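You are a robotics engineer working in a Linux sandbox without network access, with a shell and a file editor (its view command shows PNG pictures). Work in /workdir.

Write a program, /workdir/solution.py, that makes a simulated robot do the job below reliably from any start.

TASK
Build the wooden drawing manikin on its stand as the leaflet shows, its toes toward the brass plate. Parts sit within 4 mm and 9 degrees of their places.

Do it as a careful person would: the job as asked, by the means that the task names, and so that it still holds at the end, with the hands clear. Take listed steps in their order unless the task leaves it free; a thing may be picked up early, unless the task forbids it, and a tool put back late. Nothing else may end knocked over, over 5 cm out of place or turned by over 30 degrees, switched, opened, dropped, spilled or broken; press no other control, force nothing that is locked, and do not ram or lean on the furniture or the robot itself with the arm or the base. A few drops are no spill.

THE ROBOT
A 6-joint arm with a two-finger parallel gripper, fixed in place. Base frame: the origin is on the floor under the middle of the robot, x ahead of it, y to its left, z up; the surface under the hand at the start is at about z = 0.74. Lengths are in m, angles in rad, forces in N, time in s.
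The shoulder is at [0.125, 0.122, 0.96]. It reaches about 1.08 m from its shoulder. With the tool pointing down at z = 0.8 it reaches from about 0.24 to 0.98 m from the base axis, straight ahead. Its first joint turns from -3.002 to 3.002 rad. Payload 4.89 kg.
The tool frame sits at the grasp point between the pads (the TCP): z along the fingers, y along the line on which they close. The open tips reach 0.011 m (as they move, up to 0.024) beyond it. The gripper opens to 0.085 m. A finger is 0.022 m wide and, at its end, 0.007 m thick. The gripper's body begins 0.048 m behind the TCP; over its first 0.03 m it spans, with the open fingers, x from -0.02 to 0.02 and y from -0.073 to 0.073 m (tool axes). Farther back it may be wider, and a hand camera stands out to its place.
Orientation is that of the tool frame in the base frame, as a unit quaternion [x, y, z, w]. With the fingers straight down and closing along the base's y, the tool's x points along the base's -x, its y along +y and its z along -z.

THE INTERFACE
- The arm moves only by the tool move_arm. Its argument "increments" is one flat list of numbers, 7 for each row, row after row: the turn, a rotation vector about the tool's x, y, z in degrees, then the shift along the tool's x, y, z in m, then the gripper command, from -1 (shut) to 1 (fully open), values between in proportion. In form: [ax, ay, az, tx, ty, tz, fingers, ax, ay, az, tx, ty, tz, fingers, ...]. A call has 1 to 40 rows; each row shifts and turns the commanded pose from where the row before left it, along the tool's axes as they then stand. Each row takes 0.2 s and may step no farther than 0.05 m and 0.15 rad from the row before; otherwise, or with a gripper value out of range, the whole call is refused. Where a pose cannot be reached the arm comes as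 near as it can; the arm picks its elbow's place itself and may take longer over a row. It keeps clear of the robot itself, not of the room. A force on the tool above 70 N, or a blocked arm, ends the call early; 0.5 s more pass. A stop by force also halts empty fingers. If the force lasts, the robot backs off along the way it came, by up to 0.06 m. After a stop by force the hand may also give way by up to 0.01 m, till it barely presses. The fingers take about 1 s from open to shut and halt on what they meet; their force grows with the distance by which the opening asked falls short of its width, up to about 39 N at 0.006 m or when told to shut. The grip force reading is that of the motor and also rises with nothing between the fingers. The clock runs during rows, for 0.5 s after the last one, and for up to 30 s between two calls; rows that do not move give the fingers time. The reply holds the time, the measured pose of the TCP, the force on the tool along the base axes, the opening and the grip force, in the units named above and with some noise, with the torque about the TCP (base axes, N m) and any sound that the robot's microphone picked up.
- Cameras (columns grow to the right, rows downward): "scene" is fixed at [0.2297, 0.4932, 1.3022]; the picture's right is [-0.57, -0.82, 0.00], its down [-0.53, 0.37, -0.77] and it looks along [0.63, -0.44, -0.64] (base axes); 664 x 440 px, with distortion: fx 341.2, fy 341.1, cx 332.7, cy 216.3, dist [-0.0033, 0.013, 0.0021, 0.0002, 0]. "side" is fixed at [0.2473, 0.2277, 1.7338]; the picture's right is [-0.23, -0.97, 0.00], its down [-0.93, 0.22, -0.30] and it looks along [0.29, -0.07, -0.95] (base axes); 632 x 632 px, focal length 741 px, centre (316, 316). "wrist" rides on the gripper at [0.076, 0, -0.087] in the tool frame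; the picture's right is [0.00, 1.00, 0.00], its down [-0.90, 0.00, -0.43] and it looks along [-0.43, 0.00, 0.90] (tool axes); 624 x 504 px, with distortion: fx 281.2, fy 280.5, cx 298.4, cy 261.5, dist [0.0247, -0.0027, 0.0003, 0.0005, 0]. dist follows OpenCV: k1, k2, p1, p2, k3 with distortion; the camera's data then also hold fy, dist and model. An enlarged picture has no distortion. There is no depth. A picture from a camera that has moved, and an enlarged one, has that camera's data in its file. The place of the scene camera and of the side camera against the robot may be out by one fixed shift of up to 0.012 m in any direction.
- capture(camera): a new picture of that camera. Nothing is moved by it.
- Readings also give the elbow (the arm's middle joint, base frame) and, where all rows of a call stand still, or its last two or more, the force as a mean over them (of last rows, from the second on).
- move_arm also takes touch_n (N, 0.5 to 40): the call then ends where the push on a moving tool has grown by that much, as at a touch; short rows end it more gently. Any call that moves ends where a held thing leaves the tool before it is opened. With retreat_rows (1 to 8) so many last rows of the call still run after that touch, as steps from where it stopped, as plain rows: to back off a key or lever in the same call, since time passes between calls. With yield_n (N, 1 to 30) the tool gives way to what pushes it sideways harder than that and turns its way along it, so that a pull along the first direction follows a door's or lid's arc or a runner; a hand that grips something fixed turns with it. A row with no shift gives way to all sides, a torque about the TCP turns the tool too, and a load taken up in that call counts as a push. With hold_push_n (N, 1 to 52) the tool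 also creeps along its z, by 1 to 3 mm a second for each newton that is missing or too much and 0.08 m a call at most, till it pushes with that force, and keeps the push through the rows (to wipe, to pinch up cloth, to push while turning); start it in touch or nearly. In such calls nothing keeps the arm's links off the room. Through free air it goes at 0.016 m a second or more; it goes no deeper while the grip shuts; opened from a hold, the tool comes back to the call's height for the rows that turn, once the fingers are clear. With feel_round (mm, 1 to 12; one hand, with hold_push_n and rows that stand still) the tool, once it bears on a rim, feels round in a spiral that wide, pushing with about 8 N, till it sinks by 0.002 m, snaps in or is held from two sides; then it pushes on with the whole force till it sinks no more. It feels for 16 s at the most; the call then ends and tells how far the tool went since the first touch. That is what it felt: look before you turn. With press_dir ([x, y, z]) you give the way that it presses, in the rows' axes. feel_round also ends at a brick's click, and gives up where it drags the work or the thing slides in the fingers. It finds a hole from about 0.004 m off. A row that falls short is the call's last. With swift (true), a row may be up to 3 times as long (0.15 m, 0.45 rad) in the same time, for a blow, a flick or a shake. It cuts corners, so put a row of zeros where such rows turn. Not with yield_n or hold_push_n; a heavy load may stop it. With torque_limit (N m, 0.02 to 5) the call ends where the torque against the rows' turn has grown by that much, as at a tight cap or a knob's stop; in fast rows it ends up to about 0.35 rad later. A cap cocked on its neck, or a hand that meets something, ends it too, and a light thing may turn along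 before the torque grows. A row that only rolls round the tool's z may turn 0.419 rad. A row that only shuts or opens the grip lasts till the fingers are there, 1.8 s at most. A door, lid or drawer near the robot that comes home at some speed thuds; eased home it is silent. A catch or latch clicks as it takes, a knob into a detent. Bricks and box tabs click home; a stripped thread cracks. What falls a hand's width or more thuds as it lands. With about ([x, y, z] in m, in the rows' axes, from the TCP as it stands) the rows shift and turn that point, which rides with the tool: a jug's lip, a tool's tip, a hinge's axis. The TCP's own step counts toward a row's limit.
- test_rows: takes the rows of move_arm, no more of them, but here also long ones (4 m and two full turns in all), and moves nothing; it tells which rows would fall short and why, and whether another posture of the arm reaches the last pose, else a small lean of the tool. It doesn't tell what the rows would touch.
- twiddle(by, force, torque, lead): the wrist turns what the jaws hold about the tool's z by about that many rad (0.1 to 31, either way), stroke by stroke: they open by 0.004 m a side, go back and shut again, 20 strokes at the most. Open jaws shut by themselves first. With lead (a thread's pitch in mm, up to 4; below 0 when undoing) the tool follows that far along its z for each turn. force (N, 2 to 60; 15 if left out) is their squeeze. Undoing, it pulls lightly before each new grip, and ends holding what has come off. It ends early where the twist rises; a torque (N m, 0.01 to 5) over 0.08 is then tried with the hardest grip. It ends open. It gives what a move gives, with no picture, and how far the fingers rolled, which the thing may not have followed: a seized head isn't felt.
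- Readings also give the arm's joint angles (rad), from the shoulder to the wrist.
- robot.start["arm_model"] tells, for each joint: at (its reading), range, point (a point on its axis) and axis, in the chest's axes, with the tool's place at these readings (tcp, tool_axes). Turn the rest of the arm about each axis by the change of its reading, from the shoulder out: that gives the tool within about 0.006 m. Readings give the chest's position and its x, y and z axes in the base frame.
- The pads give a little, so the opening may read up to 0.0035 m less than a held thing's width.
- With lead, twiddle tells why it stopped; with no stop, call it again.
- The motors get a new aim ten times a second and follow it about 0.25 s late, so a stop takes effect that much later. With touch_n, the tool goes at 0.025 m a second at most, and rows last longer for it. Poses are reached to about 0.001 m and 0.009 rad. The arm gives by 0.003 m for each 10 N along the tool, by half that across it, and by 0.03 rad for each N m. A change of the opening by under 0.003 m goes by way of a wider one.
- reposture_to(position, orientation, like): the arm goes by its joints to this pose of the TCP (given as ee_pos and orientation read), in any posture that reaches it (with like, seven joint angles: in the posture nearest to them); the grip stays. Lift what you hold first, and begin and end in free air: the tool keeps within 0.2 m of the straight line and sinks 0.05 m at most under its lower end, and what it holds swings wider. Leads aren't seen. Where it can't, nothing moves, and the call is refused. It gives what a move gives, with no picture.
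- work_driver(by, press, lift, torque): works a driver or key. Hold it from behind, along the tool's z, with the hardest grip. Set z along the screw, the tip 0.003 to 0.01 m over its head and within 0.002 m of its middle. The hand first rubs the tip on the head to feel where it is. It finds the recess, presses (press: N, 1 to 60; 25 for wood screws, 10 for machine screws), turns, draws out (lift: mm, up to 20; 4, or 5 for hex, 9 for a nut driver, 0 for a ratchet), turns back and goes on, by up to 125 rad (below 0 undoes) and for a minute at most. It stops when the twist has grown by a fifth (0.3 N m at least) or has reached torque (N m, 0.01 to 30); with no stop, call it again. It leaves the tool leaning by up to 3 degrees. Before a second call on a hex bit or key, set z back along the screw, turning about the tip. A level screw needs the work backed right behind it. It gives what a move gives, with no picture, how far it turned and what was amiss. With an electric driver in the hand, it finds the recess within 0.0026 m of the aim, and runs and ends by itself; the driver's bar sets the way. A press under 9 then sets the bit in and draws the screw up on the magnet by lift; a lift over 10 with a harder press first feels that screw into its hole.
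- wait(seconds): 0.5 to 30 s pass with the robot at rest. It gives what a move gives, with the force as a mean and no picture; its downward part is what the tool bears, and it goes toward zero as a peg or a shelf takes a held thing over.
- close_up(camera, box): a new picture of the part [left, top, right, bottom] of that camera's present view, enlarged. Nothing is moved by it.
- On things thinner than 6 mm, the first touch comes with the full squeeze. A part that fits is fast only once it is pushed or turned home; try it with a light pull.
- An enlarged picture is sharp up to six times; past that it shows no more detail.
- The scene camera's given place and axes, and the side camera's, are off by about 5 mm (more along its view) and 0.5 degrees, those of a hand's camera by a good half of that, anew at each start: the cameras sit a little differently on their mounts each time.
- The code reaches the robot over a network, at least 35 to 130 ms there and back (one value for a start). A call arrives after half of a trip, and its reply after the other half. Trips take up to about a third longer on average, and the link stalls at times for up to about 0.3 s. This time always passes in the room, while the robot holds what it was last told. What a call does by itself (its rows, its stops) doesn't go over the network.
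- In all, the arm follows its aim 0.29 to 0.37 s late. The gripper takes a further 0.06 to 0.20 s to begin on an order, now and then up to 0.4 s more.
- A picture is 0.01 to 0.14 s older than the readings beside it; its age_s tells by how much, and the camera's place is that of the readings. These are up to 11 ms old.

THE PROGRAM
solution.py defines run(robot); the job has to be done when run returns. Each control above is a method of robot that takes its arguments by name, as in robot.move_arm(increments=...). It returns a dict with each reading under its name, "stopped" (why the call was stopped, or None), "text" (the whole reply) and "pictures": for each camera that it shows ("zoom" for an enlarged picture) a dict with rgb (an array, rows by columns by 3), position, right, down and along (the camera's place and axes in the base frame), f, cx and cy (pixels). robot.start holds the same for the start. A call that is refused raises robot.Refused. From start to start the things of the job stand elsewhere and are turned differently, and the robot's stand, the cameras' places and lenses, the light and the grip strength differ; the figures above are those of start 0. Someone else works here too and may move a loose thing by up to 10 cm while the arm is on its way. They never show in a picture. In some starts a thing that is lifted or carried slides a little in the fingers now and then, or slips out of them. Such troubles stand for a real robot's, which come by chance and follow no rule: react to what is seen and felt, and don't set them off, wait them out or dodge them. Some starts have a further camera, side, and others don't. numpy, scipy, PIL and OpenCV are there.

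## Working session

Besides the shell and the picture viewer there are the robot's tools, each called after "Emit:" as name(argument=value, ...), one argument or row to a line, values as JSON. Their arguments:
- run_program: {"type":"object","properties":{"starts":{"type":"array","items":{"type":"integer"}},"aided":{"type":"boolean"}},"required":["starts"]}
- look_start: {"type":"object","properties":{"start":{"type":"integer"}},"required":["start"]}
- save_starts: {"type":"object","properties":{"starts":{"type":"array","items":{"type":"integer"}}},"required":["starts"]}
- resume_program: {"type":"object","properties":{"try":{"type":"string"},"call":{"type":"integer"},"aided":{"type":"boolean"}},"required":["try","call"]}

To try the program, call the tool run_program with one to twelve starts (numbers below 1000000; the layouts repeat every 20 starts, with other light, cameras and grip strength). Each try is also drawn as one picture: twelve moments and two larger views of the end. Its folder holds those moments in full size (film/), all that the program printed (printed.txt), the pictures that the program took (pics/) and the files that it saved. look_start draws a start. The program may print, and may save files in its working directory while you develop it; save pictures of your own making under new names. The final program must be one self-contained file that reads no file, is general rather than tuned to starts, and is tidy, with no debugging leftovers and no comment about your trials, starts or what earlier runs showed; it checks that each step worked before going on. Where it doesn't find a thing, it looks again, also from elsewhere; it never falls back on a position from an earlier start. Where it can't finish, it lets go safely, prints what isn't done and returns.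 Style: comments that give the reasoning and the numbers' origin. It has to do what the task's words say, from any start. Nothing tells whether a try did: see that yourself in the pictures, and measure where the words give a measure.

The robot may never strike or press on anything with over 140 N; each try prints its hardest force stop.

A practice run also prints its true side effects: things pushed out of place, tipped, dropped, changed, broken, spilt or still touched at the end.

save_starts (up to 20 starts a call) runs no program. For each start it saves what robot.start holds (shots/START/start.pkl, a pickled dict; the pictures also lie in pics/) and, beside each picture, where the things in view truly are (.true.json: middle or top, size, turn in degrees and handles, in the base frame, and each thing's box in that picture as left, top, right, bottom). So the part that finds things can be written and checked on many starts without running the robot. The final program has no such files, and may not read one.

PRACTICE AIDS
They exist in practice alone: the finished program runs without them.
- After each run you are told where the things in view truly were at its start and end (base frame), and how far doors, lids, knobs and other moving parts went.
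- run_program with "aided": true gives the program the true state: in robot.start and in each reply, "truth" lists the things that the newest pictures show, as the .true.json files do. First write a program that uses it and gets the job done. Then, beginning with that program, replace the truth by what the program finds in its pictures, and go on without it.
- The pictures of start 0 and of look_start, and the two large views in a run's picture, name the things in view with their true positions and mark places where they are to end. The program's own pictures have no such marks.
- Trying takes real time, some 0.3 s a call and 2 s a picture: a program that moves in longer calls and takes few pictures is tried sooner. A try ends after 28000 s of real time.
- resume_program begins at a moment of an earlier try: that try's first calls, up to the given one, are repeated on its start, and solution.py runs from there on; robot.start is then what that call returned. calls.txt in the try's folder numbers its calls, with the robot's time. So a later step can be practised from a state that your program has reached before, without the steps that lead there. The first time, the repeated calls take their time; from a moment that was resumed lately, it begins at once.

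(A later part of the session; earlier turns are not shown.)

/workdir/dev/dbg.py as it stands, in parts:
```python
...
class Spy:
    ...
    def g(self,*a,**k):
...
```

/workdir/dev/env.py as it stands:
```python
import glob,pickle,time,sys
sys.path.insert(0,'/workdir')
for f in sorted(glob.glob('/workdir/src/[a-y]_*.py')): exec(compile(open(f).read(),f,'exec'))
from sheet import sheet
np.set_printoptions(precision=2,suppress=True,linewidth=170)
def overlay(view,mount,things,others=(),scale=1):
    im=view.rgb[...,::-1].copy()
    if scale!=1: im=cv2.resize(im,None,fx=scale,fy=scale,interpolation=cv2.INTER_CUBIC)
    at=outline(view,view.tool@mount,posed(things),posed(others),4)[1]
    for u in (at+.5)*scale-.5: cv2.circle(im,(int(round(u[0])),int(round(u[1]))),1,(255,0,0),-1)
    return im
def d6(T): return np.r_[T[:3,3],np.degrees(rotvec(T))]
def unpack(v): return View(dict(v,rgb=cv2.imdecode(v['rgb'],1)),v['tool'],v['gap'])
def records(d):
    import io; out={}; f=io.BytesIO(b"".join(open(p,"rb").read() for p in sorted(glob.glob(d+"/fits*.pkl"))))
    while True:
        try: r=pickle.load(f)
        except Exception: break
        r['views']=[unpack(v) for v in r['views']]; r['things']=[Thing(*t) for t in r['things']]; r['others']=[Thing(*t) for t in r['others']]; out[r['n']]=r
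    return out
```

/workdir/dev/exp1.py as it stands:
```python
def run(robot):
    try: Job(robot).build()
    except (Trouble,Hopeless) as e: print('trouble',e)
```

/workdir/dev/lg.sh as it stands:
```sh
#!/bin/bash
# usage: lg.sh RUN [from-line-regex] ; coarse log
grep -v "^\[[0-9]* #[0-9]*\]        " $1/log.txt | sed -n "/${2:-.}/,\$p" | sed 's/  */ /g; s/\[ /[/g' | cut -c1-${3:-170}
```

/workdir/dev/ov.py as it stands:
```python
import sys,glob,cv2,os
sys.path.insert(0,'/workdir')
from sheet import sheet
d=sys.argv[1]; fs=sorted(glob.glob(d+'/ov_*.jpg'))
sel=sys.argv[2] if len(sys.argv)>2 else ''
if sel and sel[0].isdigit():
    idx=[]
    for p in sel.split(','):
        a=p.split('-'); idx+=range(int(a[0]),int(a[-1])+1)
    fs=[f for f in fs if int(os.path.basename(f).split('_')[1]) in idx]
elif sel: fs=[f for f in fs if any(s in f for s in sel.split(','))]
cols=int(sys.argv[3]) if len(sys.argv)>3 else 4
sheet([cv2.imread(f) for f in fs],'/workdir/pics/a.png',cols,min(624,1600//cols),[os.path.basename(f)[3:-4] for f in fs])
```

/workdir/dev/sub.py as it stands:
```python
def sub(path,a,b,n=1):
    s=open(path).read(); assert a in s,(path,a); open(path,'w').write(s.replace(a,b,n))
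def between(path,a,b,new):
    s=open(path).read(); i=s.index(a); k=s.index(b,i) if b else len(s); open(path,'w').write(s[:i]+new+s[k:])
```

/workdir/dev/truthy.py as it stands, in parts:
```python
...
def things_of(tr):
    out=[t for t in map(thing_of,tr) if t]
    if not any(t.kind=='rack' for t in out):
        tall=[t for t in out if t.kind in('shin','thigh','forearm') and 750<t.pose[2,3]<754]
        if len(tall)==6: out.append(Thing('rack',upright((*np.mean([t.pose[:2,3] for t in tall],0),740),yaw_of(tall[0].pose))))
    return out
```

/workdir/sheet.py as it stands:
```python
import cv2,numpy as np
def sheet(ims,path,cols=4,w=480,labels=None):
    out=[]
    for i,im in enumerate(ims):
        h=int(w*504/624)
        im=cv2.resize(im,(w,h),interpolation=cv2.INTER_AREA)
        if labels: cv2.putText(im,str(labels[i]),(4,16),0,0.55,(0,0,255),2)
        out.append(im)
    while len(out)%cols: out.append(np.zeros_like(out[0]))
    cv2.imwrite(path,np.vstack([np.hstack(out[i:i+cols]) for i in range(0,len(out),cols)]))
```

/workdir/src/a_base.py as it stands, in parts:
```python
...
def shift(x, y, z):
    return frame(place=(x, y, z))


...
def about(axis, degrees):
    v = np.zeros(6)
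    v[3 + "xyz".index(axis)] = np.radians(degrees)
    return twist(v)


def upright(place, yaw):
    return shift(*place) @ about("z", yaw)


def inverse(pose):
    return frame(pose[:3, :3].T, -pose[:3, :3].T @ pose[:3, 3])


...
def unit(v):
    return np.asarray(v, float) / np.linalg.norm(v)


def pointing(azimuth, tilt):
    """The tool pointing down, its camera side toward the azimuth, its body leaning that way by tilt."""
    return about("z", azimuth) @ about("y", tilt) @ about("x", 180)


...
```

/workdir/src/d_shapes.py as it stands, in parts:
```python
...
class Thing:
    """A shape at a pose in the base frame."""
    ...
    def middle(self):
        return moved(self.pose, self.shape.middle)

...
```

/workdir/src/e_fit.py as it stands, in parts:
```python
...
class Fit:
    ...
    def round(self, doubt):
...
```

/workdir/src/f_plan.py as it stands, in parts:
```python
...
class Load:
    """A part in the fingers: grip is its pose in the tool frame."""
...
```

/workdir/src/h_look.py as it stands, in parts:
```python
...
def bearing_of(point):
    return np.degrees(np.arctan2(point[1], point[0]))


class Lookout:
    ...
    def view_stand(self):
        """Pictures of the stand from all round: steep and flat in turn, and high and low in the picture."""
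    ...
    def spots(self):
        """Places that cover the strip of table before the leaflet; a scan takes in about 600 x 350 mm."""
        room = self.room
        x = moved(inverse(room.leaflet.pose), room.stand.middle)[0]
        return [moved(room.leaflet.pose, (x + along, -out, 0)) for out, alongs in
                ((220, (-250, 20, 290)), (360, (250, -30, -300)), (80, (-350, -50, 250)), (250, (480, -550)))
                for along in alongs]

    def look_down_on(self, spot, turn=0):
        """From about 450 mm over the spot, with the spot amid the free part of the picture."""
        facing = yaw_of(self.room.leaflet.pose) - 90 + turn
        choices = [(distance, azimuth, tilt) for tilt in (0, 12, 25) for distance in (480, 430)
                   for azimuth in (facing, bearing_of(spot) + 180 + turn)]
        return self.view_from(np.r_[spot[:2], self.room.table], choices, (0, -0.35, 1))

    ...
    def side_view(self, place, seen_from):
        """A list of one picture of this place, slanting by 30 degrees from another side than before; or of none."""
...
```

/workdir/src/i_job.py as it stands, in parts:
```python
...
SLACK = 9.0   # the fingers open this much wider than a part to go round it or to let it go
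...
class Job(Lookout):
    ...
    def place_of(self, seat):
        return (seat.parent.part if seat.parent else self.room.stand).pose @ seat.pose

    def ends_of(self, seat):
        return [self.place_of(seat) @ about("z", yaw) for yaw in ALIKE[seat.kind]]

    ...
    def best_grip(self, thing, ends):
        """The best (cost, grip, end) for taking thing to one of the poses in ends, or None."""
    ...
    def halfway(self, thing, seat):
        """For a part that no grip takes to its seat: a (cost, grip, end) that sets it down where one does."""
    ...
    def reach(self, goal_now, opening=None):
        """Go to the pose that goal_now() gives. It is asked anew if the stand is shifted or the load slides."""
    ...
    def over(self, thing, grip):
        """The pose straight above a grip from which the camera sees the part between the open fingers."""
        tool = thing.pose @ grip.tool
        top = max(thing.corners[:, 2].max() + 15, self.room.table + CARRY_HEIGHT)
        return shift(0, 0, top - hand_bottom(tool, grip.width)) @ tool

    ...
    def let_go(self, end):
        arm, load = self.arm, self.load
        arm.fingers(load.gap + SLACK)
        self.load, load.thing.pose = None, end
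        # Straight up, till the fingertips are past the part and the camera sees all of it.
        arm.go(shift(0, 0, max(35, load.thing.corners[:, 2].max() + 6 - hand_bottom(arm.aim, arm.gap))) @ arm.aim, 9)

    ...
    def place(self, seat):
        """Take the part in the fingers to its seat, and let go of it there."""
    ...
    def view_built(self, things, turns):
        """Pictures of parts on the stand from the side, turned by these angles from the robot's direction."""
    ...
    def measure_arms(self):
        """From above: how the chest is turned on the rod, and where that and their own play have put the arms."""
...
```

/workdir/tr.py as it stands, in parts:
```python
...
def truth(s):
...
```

```bash
cd /workdir; cat dev/truthy.py tr.py | head -30; cat > dev/dry.py <<'E'
exec(open('/workdir/dev/env.py').read()); exec(open('/workdir/dev/truthy.py').read())
from tr import truth
for s in map(int,sys.argv[1:]):
    class R: start=pickle.load(open(f'/workdir/shots/{s}/start.pkl','rb'))
    j=Job(R); room=j.room; arm=j.arm; t0=time.time()
    room.things=[t for t in things_of(truth(s))]
    room.stand,room.rack=[next(t for t in room.things if t.kind==k) for k in('stand','rack')]
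    room.leaflet=min([t for t in room.things if t.kind=='leaflet'],key=lambda t:np.linalg.norm(t.middle-room.stand.middle))
    room.built=[room.stand]; j.missing=[]
    rows=[0]; hi=[]
    def follow(p):
        rows[0]+=len(p)+4.5; arm.aim=arm.pose=p[-1]
        if j.load: hi.append(max(q[2,3] for q in p)-740)
    arm.follow=follow; arm.picture=lambda box=None:np.linalg.norm((arm.pose@arm.mount)[:3,3]-room.stand.pose[:3,3]); j.load_has_slid=lambda:False; j.stand_has_moved=lambda:False
    def fingers(o): arm.gap=o
    arm.fingers=fingers
    arm.aim=arm.pose=about('z',15)@shift(540,0,1130)@pointing(180,0)
    out=[s,np.round(j.view_stand()[::2]).astype(int)]
    out.append(''.join('.x'[not j.look_down_on(p,t)] for t in (0,-60) for p in j.spots()))
    bad=[]
    for t in j.loose:
        j.look_down_on(t.middle)
        if not j.side_view(np.r_[t.middle[:2],760],np.array([0,0,1.])): bad.append('side '+t.kind)
    r0=rows[0]
    for seat in j.seats:
        for _ in range(3):
            try:
                if seat.parent:
                    j.fit=lambda *a,**k:type('F',(),dict(match=0)); a0=arm.aim; j.measure_arms()
                    if arm.aim is a0: bad.append('arms')
                parts=[t for t in j.loose if t.kind==seat.kind]
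                plans=[(p,t) for t in parts if (p:=j.best_grip(t,j.ends_of(seat)))]; direct=bool(plans)
                plans=plans or [(p,t) for t in parts if (p:=j.halfway(t,seat))]
                if not plans: bad.append('NOPLAN '+seat.kind); t=parts[0]; t.pose=j.place_of(seat); seat.part=t; room.built.append(t); break
                (c,g,end),t=min(plans,key=lambda p:p[0][0])
                if c>90: bad.append(f'{t.kind} cost {c:.0f}')
                j.reach(lambda:j.over(t,g),g.width+SLACK)
                arm.aim=arm.pose=shift(0,0,16)@t.pose@g.tool; arm.gap=g.width; j.load=Load(t,inverse(g.tool),g.width)
                if direct:
                    j.insert=lambda e,*a:setattr(arm,'aim',e@inverse(j.load.grip)) or setattr(arm,'pose',arm.aim) or True
                    j.place(seat); seat.part=t; room.built.append(t); break
                bad.append('half '+t.kind)
                j.reach(lambda:shift(0,0,25)@end@g.tool); arm.aim=arm.pose=end@g.tool; j.let_go(end)
            except Trouble as e:
                bad.append(f'{seat.kind}: {e}'); j.load=None; t.pose=j.place_of(seat); seat.part=t; room.built.append(t); arm.aim=arm.pose=about('z',15)@shift(540,0,1130)@pointing(180,0); break
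    print(*out,bad,'views',len(j.view_built(room.built[1:],(-40,40))),'move s',round(r0*.2),round((rows[0]-r0)*.2),'carry top',round(np.median(hi)),round(max(hi)),'cpu',round(time.time()-t0),flush=True)
E
(python3 dev/dry.py 0 1 2 3 4 5 6 7 8 9 > /tmp/d1.txt 2>&1 &  python3 dev/dry.py 10 11 12 13 14 15 16 17 18 19 > /tmp/d2.txt 2>&1; wait); cat /tmp/d1.txt /tmp/d2.txt
```

```text
def thing_of(o):
    kind={'peg board':'rack'}.get(o['name'],o['name'].replace('manikin ',''))
    if kind not in SHAPES: return None
    m=SHAPES[kind].middle; c=np.array(o['centre'])*1000
    T=upright(c,o['yaw'])@shift(*-m); T[2,3]=o['foot_top_z'][0]*1000
    if kind=="leaflet": T=upright((*c[:2],740),o["yaw"])@shift(0,-97,0)
    return Thing(kind,T)
def things_of(tr):
    out=[t for t in map(thing_of,tr) if t]
    if not any(t.kind=='rack' for t in out):
        tall=[t for t in out if t.kind in('shin','thigh','forearm') and 750<t.pose[2,3]<754]
        if len(tall)==6: out.append(Thing('rack',upright((*np.mean([t.pose[:2,3] for t in tall],0),740),yaw_of(tall[0].pose))))
    return out
import json,glob,pickle,numpy as np
def truth(s):
    out=[]
    for c in ['side','scene','wrist']:
        try: t=json.load(open(f'/workdir/shots/{s}/pics/000_{c}.true.json'))['things']
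        except FileNotFoundError: continue
        for o in t:
            if not any(o['name']==p['name'] and o['centre']==p['centre'] for p in out): out.append(o)
    return out
0 [357 400 394 399 390] ...x.................. [] views 2 move s 156 249 carry top 289 395 cpu 70
1 [357 400 358 399 390] ...................... [] views 2 move s 153 240 carry top 289 399 cpu 63
Traceback (most recent call last):
  File "/workdir/dev/dry.py", line 8, in <module>
    room.leaflet=min([t for t in room.things if t.kind=='leaflet'],key=lambda t:np.linalg.norm(t.middle-room.stand.middle))
                 ~~~^^^^^^^^^^^^^^^^^^^^^^^^^^^^^^^^^^^^^^^^^^^^^^^^^^^^^^^^^^^^^^^^^^^^^^^^^^^^^^^^^^^^^^^^^^^^^^^^^^^^^^^
ValueError: min() iterable argument is empty
Traceback (most recent call last):
  File "/workdir/dev/dry.py", line 8, in <module>
    room.leaflet=min([t for t in room.things if t.kind=='leaflet'],key=lambda t:np.linalg.norm(t.middle-room.stand.middle))
                 ~~~^^^^^^^^^^^^^^^^^^^^^^^^^^^^^^^^^^^^^^^^^^^^^^^^^^^^^^^^^^^^^^^^^^^^^^^^^^^^^^^^^^^^^^^^^^^^^^^^^^^^^^^
ValueError: min() iterable argument is empty
```

```bash
cd /workdir; python3 - <<'E'
exec(open('dev/sub.py').read())
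sub('dev/dry.py',"    room.leaflet=min(","""    if not any(t.kind=='leaflet' for t in room.things):
        a=unit((room.rack.middle-room.stand.middle)*(1,1,0)); b=bearing_of(a)+180+20
        room.things.append(Thing('leaflet',upright(room.stand.pose[:3,3],b)@shift(200,260,0)))
    room.leaflet=min(""")
E
(timeout 560 python3 dev/dry.py 2 3 4 5 6 7 8 9 > /tmp/d1.txt 2>&1 &  timeout 560 python3 dev/dry.py 10 11 12 13 14 15 16 17 18 19 > /tmp/d2.txt 2>&1; wait); cat /tmp/d1.txt /tmp/d2.txt
```

```text
2 [357 400 358 399 390] .................x...x [] views 2 move s 144 232 carry top 289 379 cpu 66
3 [357 400 394 399 390] ...................... ['half foot'] views 2 move s 154 235 carry top 291 372 cpu 70
4 [357 400 394 399 390] ...................... [] views 2 move s 154 231 carry top 311 439 cpu 59
5 [327 400 358 399 390] .................x...x [] views 2 move s 150 233 carry top 289 377 cpu 47
6 [357 400 399 390] ...x.....x...........x ['NOPLAN foot', 'NOPLAN chest'] views 2 move s 148 197 carry top 289 357 cpu 41
7 [357 400 358 399 390] ...................... ['half foot'] views 2 move s 151 242 carry top 289 372 cpu 52
8 [357 400 358 399 390] ...................... [] views 2 move s 148 224 carry top 289 377 cpu 45
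9 [357 400 399 390] ...................... [] views 2 move s 151 228 carry top 282 379 cpu 53
10 [357 400 358 399 390] ...................... [] views 2 move s 156 234 carry top 298 372 cpu 75
11 [357 400 358 399 390] ...................... ['half foot'] views 2 move s 163 244 carry top 290 374 cpu 73
12 [357 400 358 399 390] .....................x ['half foot'] views 2 move s 151 256 carry top 289 375 cpu 60
13 [357 400 358 399 390] ...................... [] views 2 move s 154 235 carry top 289 371 cpu 45
14 [357 400 394 399 390] ...................... [] views 2 move s 154 239 carry top 289 387 cpu 47
15 [357 400 358 399 390] ...................... [] views 2 move s 149 237 carry top 289 374 cpu 48
16 [357 400 358 399 390] ...................... [] views 2 move s 159 225 carry top 289 370 cpu 47
17 [357 400 394 399 390] ...x.....x...........x ['half foot'] views 2 move s 149 239 carry top 277 392 cpu 65
18 [357 400 358 399 390] ...................... [] views 2 move s 150 246 carry top 289 373 cpu 83
```

```bash
cd /workdir; cat src/[a-y]_*.py dev/dbg.py dev/exp1.py > solution.py; python3 -c "import ast;ast.parse(open('solution.py').read())"; rm -rf runs/00[2-7]_* runs/009_* runs/010_*; df -h /workdir | tail -1
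```

```text
/dev/vda        252G  1.7G   80G   3% /
```

Emit:
run_program(
  starts=[0,3,4,6,12,16],
  aided=true,
)

```text
start 0: the program ran to its end; ended at 883 s after 531 calls; force stops 0; side effects: none; picture: runs/013_start0/film.png
truly, at the start (base frame, m): manikin stand middle [0.497, 0.17, 0.856], turned -88.0 degrees; manikin foot middle [0.431, 0.043, 0.75], turned 51.0 degrees; manikin foot middle [0.324, 0.052, 0.75], turned 56.0 degrees; manikin shin middle [0.551, 0.36, 0.786], turned -106.0 degrees; manikin shin middle [0.651, 0.457, 0.786], turned -106.0 degrees; manikin thigh middle [0.635, 0.399, 0.787], turned -106.0 degrees; manikin thigh middle [0.618, 0.341, 0.787], turned -106.0 degrees; manikin pelvis middle [0.523, -0.206, 0.754], turned -27.0 degrees; manikin waist ball middle [0.625, -0.061, 0.749], turned 112.0 degrees; manikin chest middle [0.616, 0.099, 0.773], turned -75.0 degrees; manikin head middle [0.551, -0.002, 0.76], turned 165.0 degrees; manikin upper arm middle [0.49, -0.069, 0.752], turned -86.0 degrees; manikin forearm middle [0.584, 0.476, 0.784], turned -106.0 degrees; manikin upper arm middle [0.35, -0.089, 0.752], turned -107.0 degrees; manikin forearm middle [0.568, 0.418, 0.784], turned -106.0 degrees; leaflet middle [0.789, -0.051, 0.873], turned -93.0 degrees
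truly, at the end (base frame, m): manikin stand middle [0.497, 0.17, 0.856], turned -88.0 degrees; manikin foot middle [0.491, 0.186, 0.77], turned -88.0 degrees; manikin foot middle [0.492, 0.154, 0.77], turned -89.0 degrees; manikin shin middle [0.504, 0.154, 0.814], turned -158.0 degrees; manikin shin middle [0.502, 0.186, 0.814], turned -144.0 degrees; manikin thigh middle [0.503, 0.186, 0.873], turned -152.0 degrees; manikin thigh middle [0.504, 0.154, 0.873], turned -128.0 degrees; manikin pelvis middle [0.503, 0.17, 0.912], turned 92.0 degrees; manikin waist ball middle [0.503, 0.17, 0.935], turned 92.0 degrees; manikin chest middle [0.503, 0.17, 0.977], turned -88.0 degrees; manikin head middle [0.503, 0.17, 1.02], turned 163.0 degrees; manikin upper arm middle [0.505, 0.102, 0.989], turned -88.0 degrees; manikin forearm middle [0.507, 0.073, 1.022], turned -91.0 degrees; manikin upper arm middle [0.501, 0.237, 0.99], turned 91.0 degrees; manikin forearm middle [0.5, 0.257, 1.027], turned -86.0 degrees
Trying again: the forearm did not stay on.
trouble not to be found: forearm

start 3: the program ran to its end; ended at 281 s after 168 calls; force stops 0; side effects: none; picture: runs/013_start3/film.png
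truly, at the start (base frame, m): manikin stand middle [0.423, -0.358, 0.856], turned -44.0 degrees; manikin foot middle [0.337, -0.166, 0.75], turned 154.0 degrees; manikin foot middle [0.688, -0.058, 0.75], turned -65.0 degrees; manikin shin middle [0.485, -0.153, 0.786], turned -165.0 degrees; manikin shin middle [0.619, -0.19, 0.786], turned -165.0 degrees; manikin thigh middle [0.561, -0.205, 0.787], turned -165.0 degrees; manikin thigh middle [0.503, -0.22, 0.787], turned -165.0 degrees; manikin pelvis middle [0.638, -0.363, 0.754], turned 127.0 degrees; manikin waist ball middle [0.475, -0.511, 0.749], turned 65.0 degrees; manikin chest middle [0.531, -0.438, 0.773], turned -131.0 degrees; manikin head middle [0.282, -0.421, 0.76], turned -172.0 degrees; manikin upper arm middle [0.23, -0.351, 0.752], turned -158.0 degrees; manikin forearm middle [0.601, -0.122, 0.784], turned -165.0 degrees; manikin upper arm middle [0.148, -0.476, 0.752], turned -123.0 degrees; manikin forearm middle [0.543, -0.137, 0.784], turned -165.0 degrees; peg board middle [0.552, -0.171, 0.749], turned -165.0 degrees
truly, at the end (base frame, m): manikin stand middle [0.423, -0.358, 0.856], turned -44.0 degrees; manikin foot middle [0.311, -0.291, 0.75], turned 119.0 degrees; manikin foot middle [0.408, -0.351, 0.77], turned -43.0 degrees; manikin shin middle [0.485, -0.153, 0.786], turned -165.0 degrees; manikin shin middle [0.619, -0.19, 0.786], turned -165.0 degrees; manikin thigh middle [0.561, -0.205, 0.787], turned -165.0 degrees; manikin thigh middle [0.503, -0.22, 0.787], turned -165.0 degrees; manikin pelvis middle [0.638, -0.363, 0.754], turned 127.0 degrees; manikin waist ball middle [0.475, -0.511, 0.749], turned 65.0 degrees; manikin chest middle [0.531, -0.438, 0.773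], turned -131.0 degrees; manikin head middle [0.282, -0.421, 0.76], turned -172.0 degrees; manikin upper arm middle [0.23, -0.351, 0.752], turned -158.0 degrees; manikin forearm middle [0.601, -0.122, 0.784], turned -165.0 degrees; manikin upper arm middle [0.148, -0.476, 0.752], turned -123.0 degrees; manikin forearm middle [0.543, -0.137, 0.784], turned -165.0 degrees; peg board middle [0.552, -0.171, 0.749], turned -165.0 degrees
Trying again: the arm did not arrive (out of reach, approached as far as the arm can).
Trying again: the arm did not arrive (out of reach, approached as far as the arm can).
Trying again: the arm did not arrive (out of reach, approached as far as the arm can).
Trying again: the arm did not arrive (out of reach, approached as far as the arm can).
Trying again: the arm did not arrive (out of reach, approached as far as the arm can).
Trying again: the arm did not arrive (out of reach, approached as far as the arm can).
Trying again: the arm did not arrive (out of reach, approached as far as the arm can).
Trying again: the arm did not arrive (out of reach, approached as far as the arm can).
Trying again: the arm did not arrive (out of reach, approached as far as the arm can).
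Trying again: the arm did not arrive (out of reach, approached as far as the arm can).
Trying again: the arm did not arrive (out of reach, approached as far as the arm can).
trouble the foot would not go on

start 4: the program ran to its end; ended at 976 s after 516 calls; force stops 0; side effects: none; picture: runs/013_start4/film.png
truly, at the start (base frame, m): manikin stand middle [0.505, 0.093, 0.856], turned 9.0 degrees; manikin foot middle [0.377, 0.167, 0.75], turned -73.0 degrees; manikin foot middle [0.585, 0.381, 0.75], turned 47.0 degrees; manikin shin middle [0.384, 0.265, 0.786], turned -99.0 degrees; manikin shin middle [0.471, 0.373, 0.786], turned -99.0 degrees; manikin thigh middle [0.462, 0.314, 0.787], turned -99.0 degrees; manikin thigh middle [0.453, 0.254, 0.787], turned -99.0 degrees; manikin pelvis middle [0.324, -0.134, 0.754], turned 129.0 degrees; manikin waist ball middle [0.621, 0.048, 0.749], turned 103.0 degrees; manikin chest middle [0.34, 0.026, 0.773], turned -73.0 degrees; manikin head middle [0.583, -0.099, 0.76], turned -25.0 degrees; manikin upper arm middle [0.513, -0.164, 0.752], turned -125.0 degrees; manikin forearm middle [0.402, 0.384, 0.784], turned -99.0 degrees; manikin upper arm middle [0.411, -0.081, 0.752], turned -90.0 degrees; manikin forearm middle [0.393, 0.324, 0.784], turned -99.0 degrees; peg board middle [0.428, 0.319, 0.749], turned -99.0 degrees
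truly, at the end (base frame, m): manikin stand middle [0.505, 0.093, 0.856], turned 9.0 degrees; manikin foot middle [0.49, 0.085, 0.77], turned 9.0 degrees; manikin foot middle [0.522, 0.09, 0.77], turned 9.0 degrees; manikin shin middle [0.488, 0.097, 0.814], turned -130.0 degrees; manikin shin middle [0.52, 0.102, 0.814], turned -162.0 degrees; manikin thigh middle [0.52, 0.101, 0.873], turned -105.0 degrees; manikin thigh middle [0.488, 0.097, 0.873], turned -133.0 degrees; manikin pelvis middle [0.504, 0.1, 0.912], turned -171.0 degrees; manikin waist ball middle [0.504, 0.099, 0.935], turned -171.0 degrees; manikin chest middle [0.504, 0.099, 0.977], turned 9.0 degrees; manikin head middle [0.504, 0.1, 1.02], turned -28.0 degrees; manikin upper arm middle [0.438, 0.089, 0.989], turned -171.0 degrees; manikin forearm middle [0.605, 0.009, 0.746], turned 0.0 degrees; manikin upper arm middle [0.571, 0.11, 0.989], turned 9.0 degrees; manikin forearm middle [0.6, 0.115, 1.022], turned -179.0 degrees; peg board middle [0.427, 0.319, 0.749], turned -99.0 degrees
Trying again: the forearm did not stay on.
Trying again: the forearm can't be gripped as it seems to lie.
Trying again: the forearm can't be gripped as it seems to lie.
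Trying again: the forearm can't be gripped as it seems to lie.
Trying again: the forearm can't be gripped as it seems to lie.
Trying again: the forearm can't be gripped as it seems to lie.
Trying again: the forearm can't be gripped as it seems to lie.
Trying again: the forearm can't be gripped as it seems to lie.
Trying again: the forearm can't be gripped as it seems to lie.
Trying again: the forearm can't be gripped as it seems to lie.
Trying again: the forearm can't be gripped as it seems to lie.
Trying again: the forearm can't be gripped as it seems to lie.
trouble the forearm would not go on

start 6: the program ran to its end; ended at 324 s after 183 calls; force stops 0; side effects: none; picture: runs/013_start6/film.png
truly, at the start (base frame, m): manikin stand middle [0.476, -0.131, 0.856], turned 51.0 degrees; manikin foot middle [0.631, 0.04, 0.75], turned 109.0 degrees; manikin foot middle [0.611, -0.245, 0.75], turned 36.0 degrees; manikin shin middle [0.676, -0.123, 0.786], turned -172.0 degrees; manikin shin middle [0.805, -0.175, 0.786], turned -172.0 degrees; manikin thigh middle [0.745, -0.184, 0.787], turned -172.0 degrees; manikin thigh middle [0.686, -0.192, 0.787], turned -172.0 degrees; manikin pelvis middle [0.284, -0.304, 0.754], turned -4.0 degrees; manikin waist ball middle [0.617, -0.332, 0.749], turned 151.0 degrees; manikin chest middle [0.376, -0.498, 0.773], turned 37.0 degrees; manikin head middle [0.49, -0.308, 0.76], turned 19.0 degrees; manikin upper arm middle [0.414, -0.286, 0.752], turned -117.0 degrees; manikin forearm middle [0.794, -0.105, 0.784], turned -172.0 degrees; manikin upper arm middle [0.356, -0.374, 0.752], turned -162.0 degrees; manikin forearm middle [0.735, -0.114, 0.784], turned -172.0 degrees; peg board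 middle [0.74, -0.149, 0.749], turned -172.0 degrees
truly, at the end (base frame, m): manikin stand middle [0.476, -0.131, 0.856], turned 51.0 degrees; manikin foot middle [0.47, -0.147, 0.77], turned 51.0 degrees; manikin foot middle [0.611, -0.245, 0.75], turned 36.0 degrees; manikin shin middle [0.676, -0.123, 0.786], turned -172.0 degrees; manikin shin middle [0.805, -0.175, 0.786], turned -172.0 degrees; manikin thigh middle [0.745, -0.184, 0.787], turned -172.0 degrees; manikin thigh middle [0.686, -0.192, 0.787], turned -172.0 degrees; manikin pelvis middle [0.284, -0.304, 0.754], turned -4.0 degrees; manikin waist ball middle [0.617, -0.332, 0.749], turned 151.0 degrees; manikin chest middle [0.376, -0.498, 0.773], turned 37.0 degrees; manikin head middle [0.49, -0.308, 0.76], turned 19.0 degrees; manikin upper arm middle [0.414, -0.286, 0.752], turned -117.0 degrees; manikin forearm middle [0.794, -0.105, 0.784], turned -172.0 degrees; manikin upper arm middle [0.356, -0.374, 0.752], turned -162.0 degrees; manikin forearm middle [0.735, -0.114, 0.784], turned -172.0 degrees; peg board middle [0.74, -0.149, 0.749], turned -172.0 degrees
Trying again: the foot can't be gripped as it seems to lie.
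Trying again: the foot can't be gripped as it seems to lie.
Trying again: the foot can't be gripped as it seems to lie.
Trying again: the foot can't be gripped as it seems to lie.
Trying again: the foot can't be gripped as it seems to lie.
Trying again: the foot can't be gripped as it seems to lie.
Trying again: the foot can't be gripped as it seems to lie.
Trying again: the foot can't be gripped as it seems to lie.
Trying again: the foot can't be gripped as it seems to lie.
Trying again: the foot can't be gripped as it seems to lie.
Trying again: the foot can't be gripped as it seems to lie.
Trying again: the foot can't be gripped as it seems to lie.
trouble the foot would not go on

start 12: the program ran to its end; ended at 1022 s after 665 calls; force stops 0; side effects: none; picture: runs/013_start12/film.png
truly, at the start (base frame, m): manikin stand middle [0.599, -0.181, 0.856], turned -39.0 degrees; manikin foot middle [0.804, 0.063, 0.75], turned 172.0 degrees; manikin foot middle [0.558, -0.031, 0.75], turned -139.0 degrees; manikin shin middle [0.745, -0.099, 0.786], turned -142.0 degrees; manikin shin middle [0.883, -0.08, 0.786], turned -142.0 degrees; manikin thigh middle [0.836, -0.117, 0.787], turned -142.0 degrees; manikin thigh middle [0.788, -0.154, 0.787], turned -142.0 degrees; manikin pelvis middle [0.544, -0.335, 0.754], turned -144.0 degrees; manikin waist ball middle [0.684, -0.361, 0.749], turned 159.0 degrees; manikin chest middle [0.404, -0.604, 0.773], turned 2.0 degrees; manikin head middle [0.446, -0.429, 0.76], turned 8.0 degrees; manikin upper arm middle [0.475, -0.255, 0.752], turned -103.0 degrees; manikin forearm middle [0.84, -0.025, 0.784], turned -142.0 degrees; manikin upper arm middle [0.292, -0.258, 0.752], turned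 -129.0 degrees; manikin forearm middle [0.793, -0.062, 0.784], turned -142.0 degrees; peg board middle [0.814, -0.09, 0.749], turned -142.0 degrees
truly, at the end (base frame, m): manikin stand middle [0.598, -0.18, 0.856], turned -40.0 degrees; manikin foot middle [0.607, -0.195, 0.77], turned -41.0 degrees; manikin foot middle [0.582, -0.174, 0.77], turned -40.0 degrees; manikin shin middle [0.59, -0.165, 0.814], turned -173.0 degrees; manikin shin middle [0.614, -0.186, 0.814], turned -74.0 degrees; manikin thigh middle [0.614, -0.186, 0.873], turned -118.0 degrees; manikin thigh middle [0.59, -0.165, 0.873], turned 107.0 degrees; manikin pelvis middle [0.602, -0.175, 0.912], turned -40.0 degrees; manikin waist ball middle [0.602, -0.175, 0.935], turned 140.0 degrees; manikin chest middle [0.602, -0.176, 0.977], turned -40.0 degrees; manikin head middle [0.602, -0.176, 1.02], turned 50.0 degrees; manikin upper arm middle [0.475, -0.255, 0.752], turned -103.0 degrees; manikin forearm middle [0.84, -0.025, 0.784], turned -142.0 degrees; manikin upper arm middle [0.029, 0.231, 0.052], turned -60.0 degrees; manikin forearm middle [0.793, -0.062, 0.784], turned -142.0 degrees; post knob middle [1.039, 0.212, 0.748], turned 45.0 degrees
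Trying again: the upper arm did not stay on.
trouble not to be found: upper arm

start 16: the program ran to its end; ended at 599 s after 527 calls; force stops 0; side effects: mk shin0 on the floor; picture: runs/013_start16/film.png
truly, at the start (base frame, m): manikin stand middle [0.574, -0.178, 0.856], turned 32.0 degrees; manikin foot middle [0.674, 0.002, 0.75], turned -49.0 degrees; manikin foot middle [0.459, -0.088, 0.75], turned -79.0 degrees; manikin shin middle [0.726, -0.134, 0.786], turned -133.0 degrees; manikin shin middle [0.859, -0.095, 0.786], turned -133.0 degrees; manikin thigh middle [0.818, -0.138, 0.787], turned -133.0 degrees; manikin thigh middle [0.777, -0.182, 0.787], turned -133.0 degrees; manikin pelvis middle [0.49, -0.379, 0.754], turned 76.0 degrees; manikin waist ball middle [0.351, -0.12, 0.749], turned -141.0 degrees; manikin chest middle [0.257, -0.474, 0.773], turned -61.0 degrees; manikin head middle [0.428, -0.492, 0.76], turned 76.0 degrees; manikin upper arm middle [0.415, -0.299, 0.752], turned -117.0 degrees; manikin forearm middle [0.808, -0.047, 0.784], turned -133.0 degrees; manikin upper arm middle [0.318, -0.346, 0.752], turned -95.0 degrees; manikin forearm middle [0.767, -0.09, 0.784], turned -133.0 degrees; leaflet middle [0.593, -0.606, 0.873], turned -136.0 degrees
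truly, at the end (base frame, m): manikin stand middle [0.574, -0.178, 0.856], turned 32.0 degrees; manikin foot middle [0.564, -0.191, 0.77], turned 33.0 degrees; manikin foot middle [0.591, -0.174, 0.77], turned 32.0 degrees; manikin shin middle [0.94, -0.043, 0.01], turned 70.0 degrees; manikin shin middle [0.859, -0.095, 0.786], turned -133.0 degrees; manikin thigh middle [0.818, -0.139, 0.787], turned -133.0 degrees; manikin thigh middle [0.777, -0.182, 0.787], turned -133.0 degrees; manikin pelvis middle [0.49, -0.379, 0.754], turned 76.0 degrees; manikin waist ball middle [0.351, -0.12, 0.749], turned -141.0 degrees; manikin chest middle [0.257, -0.474, 0.773], turned -61.0 degrees; manikin head middle [0.428, -0.492, 0.76], turned 76.0 degrees; manikin upper arm middle [0.415, -0.299, 0.752], turned -117.0 degrees; manikin forearm middle [0.808, -0.047, 0.784], turned -133.0 degrees; manikin upper arm middle [0.318, -0.346, 0.752], turned -95.0 degrees; manikin forearm middle [0.767, -0.091, 0.784], turned -133.0 degrees
Trying again: the arm did not arrive (stopped in row 13: the held thing left the tool; the commanded pose is now the measured one).
Trying again: the shin slipped out of the fingers.
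trouble not to be found: shin
```

```bash
cd /workdir; dev/lg.sh runs/013_start0 "MEASURE" 150 | sed -n 1,4p;  dev/lg.sh runs/013_start0 "===== foot" 150 | grep -E "insert|SLID|check_seat|is_home" | head -n 26; echo; sed -n '/===== upper arm/,$p' runs/013_start0/log.txt | sed 's/  */ /g; s/\[ /[/g' | cut -c1-170 | head -n 110
```

```text
[27 #13] MEASURE STAND
[73 #30] fit1 measure_stand stand [-0.74 0.16 -0.11 0. 0. -1.05] match 0.85 worst 0.75 3319 T [0.1 0.2 -0.4] [-0.97 -1.48 1.79 0.02 0.07 -0.17]
[73 #30] stand [496.85 169.82 856.39] -88.1 table 739.89
[73 #30] ===== foot
[281 #98] insert -> True calls 2 [0.02 0.36 0.35]
[286 #101] fit22 is_home foot [0.09 0.33 -0.57 -0.08 0.77 0.33] match 0.98 166 T [-0.1 0.7 0.7]
[375 #122] insert -> True calls 4 [-0.1 0.05 -0.03]
[380 #125] fit29 is_home foot [-0.26 0.04 -0.77 -0.17 -0.8 -0.22] match 0.94 96 T [0.1 -0.1 0.8]
[438 #142] insert -> True calls 2 [-0.43 -0.11 0.08]
[443 #145] fit35 is_home shin [-0.18 0.27 0.08 0.17 0.12 0.4 ] match 0.98 131 T [-0.3 -0.2 0. ]
[510 #166] insert -> True calls 4 [-0.19 -0. 0.08]
[516 #169] fit42 is_home shin [0.09 -0.34 -0.44 -0.39 -0.47 0.35] match 0.96 116 T [-0.2 -0.1 0.6]
[571 #186] insert -> True calls 2 [-0.32 0.38 0.26]
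[576 #189] fit48 is_home thigh [-0.02 0.22 -0.3 0.29 0.16 0.01] match 0.99 222 T [-0.4 0. 0.4]
[631 #207] insert -> True calls 2 [-0.01 0.98 0.17]
[637 #210] fit55 is_home thigh [0.24 0.1 -0.34 -0.06 -0.05 0.54] match 0.95 219 T [0.4 -0.1 0.5]
[712 #227] insert -> True calls 5 [-0.04 -0.3 0.02]
[717 #230] fit59 is_home pelvis [-0.46 -0.29 -0.63 0.21 3.43 -0.16] match 0.95 203 T [0.5 0.4 0.8]
[774 #245] insert -> True calls 2 [-0.31 0.1 -0.1 ]
[779 #248] fit63 is_home waist ball [0.12 0.3 0.24 1.24 -1.81 -4.08] match 0.74 101 T [0.3 0.1 -0.1]
[829 #266] insert -> True calls 2 [-0.14 -0.24 -0.18]
[835 #269] fit70 is_home chest [-0.03 0.27 -0.2 0.08 0.13 -0.25] match 0.91 160 T [0.4 -0.1 -0.3]
[883 #285] insert -> True calls 2 [-0.26 0.68 -0.45]
[888 #288] fit75 is_home head [-0.08 -0.11 -0.45 -0.4 -0.5 0.65] match 1.00 126 T [0.4 -0. -0.6]
[941 #308] insert -> True calls 2 [0.49 1.23 -1.2 ]
[947 #311] fit83 is_home upper arm [-0.36 -0.9 -0.73 -0.38 2.84 0.43] match 0.98 170 T [-0.3 -0. 0.7]
[1014 #331] insert -> True calls 2 [0.18 0. -1.41]
[1021 #334] fit92 is_home upper arm [-0.5 -0.16 -0.14 -0.03 2.41 -0.02] match 0.93 187 T [-0.2 0. 0. ]
[1085 #352] insert -> True calls 2 [2.11 -0.07 0.71]
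[1094 #355] fit101 is_home forearm [1.99 0.3 -1.41 1.18 -2.83 -2.65] match 0.94 149 T [-0. -1.3 -1.5]

[888 #288] ===== upper arm
[893 #290] fit76 measure_arms chest [0.33 0.2 -0.03 -0.01 0.01 -0.23] match 0.99 126 T [0.4 -0.3 -0.4]
[893 #290] arms chest [-0.3 -0.2] -0.2
[894 #290] pick upper arm [490. -69. 752.] lean 0 grip cost 0 w 15 pitch 0 site in tool [2.77 -0. 18.25]
[898 #292] fingers reach pick gap 23.3 F [0.0, -0.6, 0.4] z 0.9149 
[900 #293] fit77 stand_has_moved stand [0. 0. 0. 0. 0. 0.] match 0.00 0
[903 #295] fit78 pick upper arm [-0.07 0.45 -0. 0. 0. -0.06] match 0.97 194 T [-0.3 -0.4 -0.2]
[910 #298] fingers pick _ gap 14.8 F [-1.1, 0.3, 0.6] z 0.7664 
[921 #302] fit79 held upper arm [0.72 0.72] gap 14.8 T [-0.1 -0.4 -0.1]
[923 #303] fit80 stand_has_moved stand [-0.01 4.58 0. 0. 0. 0.49] match 0.84 32
[928 #305] fit81 held upper arm [0.65 0.65] gap 14.8 T [0. -0.1 0.2]
[930 #306] fit82 stand_has_moved stand [0.1 0.56 -0.01 0. 0. 0.06] match 0.98 190
[933 #307] feel [-0.71 1.17 11.7 ] F [-0.06 0.08 -0.17] 
[941 #308] feel [0.49 1.23 -1.2 ] F [1. -0.13 1.5 ] TOUCH 
[941 #308] insert -> True calls 2 [0.49 1.23 -1.2 ]
[944 #309] fingers let_go place gap 24.3 F [0.7, -0.4, -0.7] z 1.0033 
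[947 #311] fit83 is_home upper arm [-0.36 -0.9 -0.73 -0.38 2.84 0.43] match 0.98 170 T [-0.3 -0. 0.7]
[947 #311] ===== upper arm
[951 #313] fit84 measure_arms chest [0.13 -0.08 -0.01 0.01 0.03 0.6 ] match 0.99 96 T [0.3 -0.5 -0.4]
[951 #313] fit85 measure_arms upper arm [-1.37 -0.71 -0.01 -0.01 0.02 0.31] match 0.88 68 T [-0.3 -1.6 -1.2]
[951 #313] arms chest [-0.5 -0.1] 0.4 upper arm [40.8 0.2] 0.1
[952 #313] pick upper arm [350. -89. 752.] lean 0 grip cost 0 w 15 pitch 0 site in tool [2.77 -0. 18.25]
[956 #315] fingers reach pick gap 24.3 F [-0.6, -0.8, 0.1] z 1.0189 
[958 #316] fit86 stand_has_moved stand [0. 0. 0. 0. 0. 0.] match 0.00 0
[961 #318] fit87 pick upper arm [0.04 0.23 0. 0. 0. -0.14] match 0.95 195 T [-0.2 -0.2 -0.2]
[967 #321] fingers pick _ gap 15.1 F [-0.3, -0.1, -0.9] z 0.7662 
[991 #325] fit88 held upper arm [0.68 0.68] gap 15.1 T [0.3 -0.2 -0.3]
[994 #326] fit89 stand_has_moved stand [-0.12 -0.46 0. 0. 0. 0.1 ] match 0.95 176
[999 #328] fit90 held upper arm [0.68 0.68] gap 15.1 T [0.5 -0.1 0.4]
[1001 #329] fit91 stand_has_moved stand [-0.13 -0.69 -0. 0. 0. -0.15] match 0.95 182
[1005 #330] feel [0.78 0.18 12.59] F [0.04 -0. -0.41] 
[1014 #331] feel [0.18 0. -1.41] F [-1.19 -0.15 2.45] TOUCH 
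[1014 #331] insert -> True calls 2 [0.18 0. -1.41]
[1018 #332] fingers let_go place gap 24.2 F [0.4, 0.5, 0.6] z 1.0028 
[1021 #334] fit92 is_home upper arm [-0.5 -0.16 -0.14 -0.03 2.41 -0.02] match 0.93 187 T [-0.2 0. 0. ]
[1021 #334] ===== forearm
[1026 #336] fit93 measure_arms chest [-0.55 -0.04 0. 0. -0.04 -0.01] match 0.85 59 T [0.2 0.1 -0.4]
[1026 #336] fit94 measure_arms upper arm [1.33 0.2 0. -0. 0. 0.26] match 0.98 62 T [0.4 -0.3 -1.2]
[1026 #336] fit95 measure_arms upper arm [-0.87 -0.17 -0.02 -0.01 0.02 -0.09] match 0.96 68 T [-0.3 0.9 -1.1]
[1026 #336] arms chest [0.1 -0.1] 0.4 upper arm [42.1 0.4] 0.3 upper arm [-41.4 -0.2] 0.3
[1029 #336] pick forearm [584. 476. 784.] lean 0 grip cost 2 w 14.9 pitch 10 site in tool [-0.83 0. 1.28]
[1036 #338] fingers reach pick gap 24.2 F [0.0, -0.2, 0.2] z 0.8571 
[1038 #339] fit96 pick forearm [-0.09 -0.82 0. 0. 0. 0.3 ] match 0.95 157 T [0.2 0.9 -0.4]
[1043 #342] fingers pick _ gap 14.4 F [0.9, -0.7, 0.1] z 0.7808 
[1062 #346] fit97 held forearm [0.59 0.59] gap 14.4 T [-0.4 1.3 0.1]
[1065 #347] fit98 stand_has_moved stand [0. 0. 0. 0. 0. 0.] match 0.00 0
[1070 #349] fit99 held forearm [0.58 0.58] gap 14.4 T [-0.4 0.9 0.2]
[1073 #350] fit100 stand_has_moved stand [0.12 0.46 -0.01 0. 0. -0.12] match 0.91 192
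[1075 #351] feel [0.66 -0.08 12.3 ] F [-0.09 0.01 -0.36] 
[1085 #352] feel [2.11 -0.07 0.71] F [2.17 -0.97 0.6 ] TOUCH 
[1085 #352] insert -> True calls 2 [2.11 -0.07 0.71]
[1091 #353] fingers let_go place gap 23.4 F [-0.2, 0.0, -0.6] z 1.0221 
[1094 #355] fit101 is_home forearm [1.99 0.3 -1.41 1.18 -2.83 -2.65] match 0.94 149 T [-0. -1.3 -1.5]
[1094 #355] ===== forearm
[1098 #357] fit102 measure_arms chest [0.34 -0.16 -0. 0. 0.02 -0.32] match 0.94 53 T [0.1 -0.3 -0.4]
[1099 #357] fit103 measure_arms upper arm [-1.2 -0.08 -0. -0.09 -0.01 0.5 ] match 0.82 83 T [0.3 -1.5 -1.2]
[1099 #357] fit104 measure_arms upper arm [0.68 -0.24 0. 0. 0.01 -0.33] match 1.00 70 T [-0.6 0.2 -1.1]
[1099 #357] arms chest [-0.2 0.1] 0.0 upper arm [40.9 0.3] 0.8 upper arm [-42.1 0. ] -0.1 forearm [95. 1.] 0.8
[1100 #357] pick forearm [567. 418. 784.] lean 0 grip cost 2 w 14.9 pitch 10 site in tool [0.83 0. 1.28]
[1107 #359] fingers reach pick gap 23.4 F [-0.8, 0.2, -0.3] z 0.9627 
[1108 #360] fit105 stand_has_moved stand [0. 0. 0. 0. 0. 0.] match 0.00 0
[1111 #362] fit106 pick forearm [0.13 0.03 -0. 0. 0. -0.65] match 0.95 152 T [0.5 -0.2 -0.4]
[1117 #365] fingers pick _ gap 14.3 F [0.2, 0.3, -0.7] z 0.7794 
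[1130 #369] fit107 held forearm [0.67 0.67] gap 14.3 T [0.1 0.5 -0.2]
[1132 #370] fit108 stand_has_moved stand [0.42 -1.26 -0. 0. 0. -1.28] match 0.96 83
[1137 #372] fit109 held forearm [0.64 0.64] gap 14.3 T [-0.1 0.3 0. ]
[1140 #373] fit110 stand_has_moved stand [0.2 -0.26 -0. 0. 0. 0.3 ] match 0.94 200
[1143 #374] feel [0.14 0.99 13.31] F [-0.17 0.07 0.2 ] 
[1153 #375] feel [-0.52 0.37 2.2 ] F [-0.98 0.63 0.7 ] TOUCH 
[1161 #376] insert [-0.52 0.37 2.2 ] F [-0.96 0.12 0.83] 
[1169 #377] insert [-0.52 0.37 2.2 ] F [-1.02 -0.57 1.2 ] 
[1184 #378] feel [-0.88 0.93 -3.09] F [-3.32 -0.03 2.06] 
[1184 #378] insert -> True calls 5 [-0.88 0.93 -3.09]
[1195 #379] fingers let_go place gap 23.7 F [0.0, 0.2, 0.0] z 1.0164 
[1200 #381] fit111 is_home forearm [-0.78 -1.61 5.99 2.4 -1.54 -3.53] match 0.24 132 T [-3.6 -6.5 -3.8]
[1211 #385] fit112 is_home forearm [-2.04 1.47 -3.36 5.33 -1.09 1.06] match 0.27 worst 0.23 214 T [-2.3 -5.5 5.6]
[1211 #385] fit113 is_home forearm [-2.38 0.45 -0.88 4.14 1.93 -2.94] match 0.23 worst 0.22 249 T [-2.6 -6.8 -6.9]
[1211 #385] fit114 is_home forearm [-2.52 0.57 -1.1 1.73 2.07 0.82] match 0.18 worst 0.14 230 T [-1.1 -6.7 -1.7]
[1211 #385] fit115 is_home forearm [-2.38 0.45 -0.88 4.14 1.93 -2.94] match 0.23 worst 0.22 249 T [-2.6 -6.8 -6.9]
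[1211 #385] TROUBLE in step : the forearm did not stay on
[1211 #385] FORGET forearm [501. 265. 1035.]
[1211 #385] ===== forearm
[1211 #385] scan [501. 265.] 0 missing 1
[1216 #387] fingers scan _ gap 84.7 F [0.7, 0.0, 0.0] z 1.1326 
[1220 #390] identify [581. 231.] -> none
[1220 #390] scan [561. 265.] 70 missing 1
[1227 #394] identify [437. 307.] -> none
[1227 #394] scan [479. 151.] 0 missing 1
[1234 #399] identify [630. -71.] -> none
[1234 #399] identify [608. 407.] -> none
[1234 #399] scan [622. 213.] 0 missing 1
[1238 #402] scan [494. 420.] 0 missing 1
[1243 #405] fit116 scan rack [1. 0.54 -0. 0. 0. 0.03] match 0.98 worst 0.97 202 T?
[1243 #405] scan [342. 208.] 0 missing 1
[1249 #409] identify [362. -27.] -> none
[1249 #409] scan [357. 478.] 0 missing 1
[1254 #412] scan [639. 512.] 0 missing 1
[1258 #415] fit117 scan rack [-0.77 0.15 0. 0. 0. 0.05] match 1.00 worst 1.00 193 T?
[1262 #419] identify [792. 732.] -> none
[1262 #419] identify [786. 641.] -> none
[1262 #419] identify [721. 735.] -> none
[1262 #419] identify [598. 793.] -> none
[1262 #419] scan [606. -87.] 0 missing 1
[1269 #422] scan [326. -71.] 0 missing 1
[1269 #422] scan [464. -119.] 0 missing 1
[1272 #425] scan [480. 722.] 0 missing 1
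[1283 #431] identify [601. 802.] -> none
[1283 #431] identify [617. 789.] -> none
[1283 #431] identify [334. 848.] -> none
[1283 #431] scan [423. -307.] 0 missing 1
```

```bash
cd /workdir; python3 dev/ov.py runs/013_start0 101,103,106,107,109,110,111,112 4; sed -n '/===== upper arm/,$p' runs/013_start4/log.txt | grep -E "=====|feel \[|insert|is_home|TROUBLE|\] arms|SLID" | sed 's/  */ /g; s/\[ /[/g' | cut -c1-150 | head -n 50
```

```text
[1011 #308] ===== upper arm
[1014 #310] arms chest [-0.2 0.6] -0.5
[1062 #327] feel [-0.63 0.59 11.99] F [0.17 -0.01 -0.29] 
[1068 #328] feel [-0.47 1.58 7.29] F [0.73 -0.52 -0.3 ] TOUCH 
[1073 #329] insert [-0.55 1.69 7.39] F [-0. 0.1 0.05] 
[1086 #330] feel [0.68 0.63 -2.41] F [1.13 -0.15 3.87] 
[1086 #330] insert -> True calls 4 [0.68 0.63 -2.41]
[1091 #333] fit86 is_home upper arm [-0.16 -0.2 -1.01 -0.51 2.17 -0.05] match 0.96 172 T [-1. -0.5 0.4]
[1091 #333] ===== upper arm
[1096 #335] arms chest [-0.6 0.5] 0.0 upper arm [41. 0.4] -0.2
[1139 #352] feel [-0.35 0.63 14.04] F [0.07 0.04 -0.21] 
[1151 #353] feel [-0.44 -0.81 -1.51] F [1.08 0.51 0.95] 
[1151 #353] insert -> True calls 2 [-0.44 -0.81 -1.51]
[1156 #356] fit95 is_home upper arm [-0.39 -0.24 0.87 -0.07 0.55 0.75] match 0.93 99 T [-0. 0.3 -2.2]
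[1156 #356] ===== forearm
[1159 #358] arms chest [-0.4 0.5] 0.3 upper arm [41.3 0.6] 0.6 upper arm [-42.4 0. ] 0.9
[1205 #375] feel [0.53 -0.7 13.23] F [-0.17 -0.09 -0.24] 
[1222 #376] feel [-0.72 -0.9 -1.77] F [0.77 -0.37 1.2 ] 
[1222 #376] insert -> True calls 2 [-0.72 -0.9 -1.77]
[1233 #379] fit105 is_home forearm [0.26 -0.16 -2.18 -0.64 0.15 0.3 ] match 0.06 135 T [-44.2 53.5 -277.1]
[1243 #383] fit106 is_home forearm [1.59 4.14 3.31 3.21 0.4 0.38] match 0.11 worst 0.04 234 T [-45.3 51.2 -282.5]
[1244 #383] fit107 is_home forearm [1.55 1.83 -1. 1.93 -3.25 1.98] match 0.10 worst 0.01 242 T [-43.5 53.1 -288.2]
[1244 #383] fit108 is_home forearm [3.31 3.74 0.7 3.5 -1.03 1.01] match 0.09 worst 0.02 241 T [-46.3 51.6 -284.9]
[1244 #383] fit109 is_home forearm [1.55 1.83 -1. 1.93 -3.25 1.98] match 0.10 worst 0.01 242 T [-43.5 53.1 -288.2]
[1244 #383] TROUBLE in step : the forearm did not stay on
[1244 #383] ===== forearm
[1259 #392] arms chest [-0.4 0.3] -0.6 upper arm [41.3 0.4] -1.0 upper arm [-43.5 0.7] -0.1
[1313 #409] feel [0.54 -0.17 12.44] F [-0.07 -0.11 -0.04] 
[1325 #410] feel [1.71 0.36 1.24] F [1.27 -0.92 0.8 ] TOUCH 
[1325 #410] insert -> True calls 2 [1.71 0.36 1.24]
[1333 #413] fit120 is_home forearm [-0.48 -0.02 -1.77 -1.45 3.8 -7.9 ] match 0.97 144 T [0. -0.2 -1.4]
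[1333 #413] ===== forearm
[1337 #415] arms chest [-0.3 0.3] -0.6 upper arm [41.5 -0.2] -0.2 upper arm [-42.7 0.4] -0.4 forearm [95.2 0. ] -0.2
[1342 #415] TROUBLE in step : the forearm can't be gripped as it seems to lie
[1342 #415] ===== forearm
[1354 #422] arms chest [-0.6 0.5] -0.6 upper arm [41. 0.3] -0.4 upper arm [-42.5 0.8] 0.1 forearm [94.7 0.3] -0.4
[1357 #422] TROUBLE in step : the forearm can't be gripped as it seems to lie
[1357 #422] ===== forearm
[1367 #428] arms chest [-0.6 0.6] -0.6 upper arm [41.1 0.8] -0.8 upper arm [-42.8 0.8] -0.2 forearm [94.9 0.5] -0.8
[1371 #428] TROUBLE in step : the forearm can't be gripped as it seems to lie
[1371 #428] ===== forearm
[1380 #434] arms chest [-0.5 0.8] -0.5 upper arm [41. 0.7] -0.5 upper arm [-42.9 0.9] -0.1 forearm [94.7 0.7] -0.5
[1383 #434] TROUBLE in step : the forearm can't be gripped as it seems to lie
[1383 #434] ===== forearm
[1394 #440] arms chest [-0.5 0.6] -0.5 upper arm [41.3 0.6] -0.8 upper arm [-42.7 0.6] -0.3 forearm [95. 0.4] -0.8
[1479 #461] ===== forearm
[1486 #463] arms chest [-0.4 0.5] -0.5 upper arm [41. 0.1] -0.6 upper arm [-43. 1.] -0.3 forearm [94.7 0.1] -0.6
[1489 #463] TROUBLE in step : the forearm can't be gripped as it seems to lie
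[1489 #463] ===== forearm
[1512 #473] arms chest [-0.4 0.2] -0.5 upper arm [41.6 0. ] -0.6 upper arm [-42.1 0.4] -0.4 forearm [95.3 -0. ] -0.6
```

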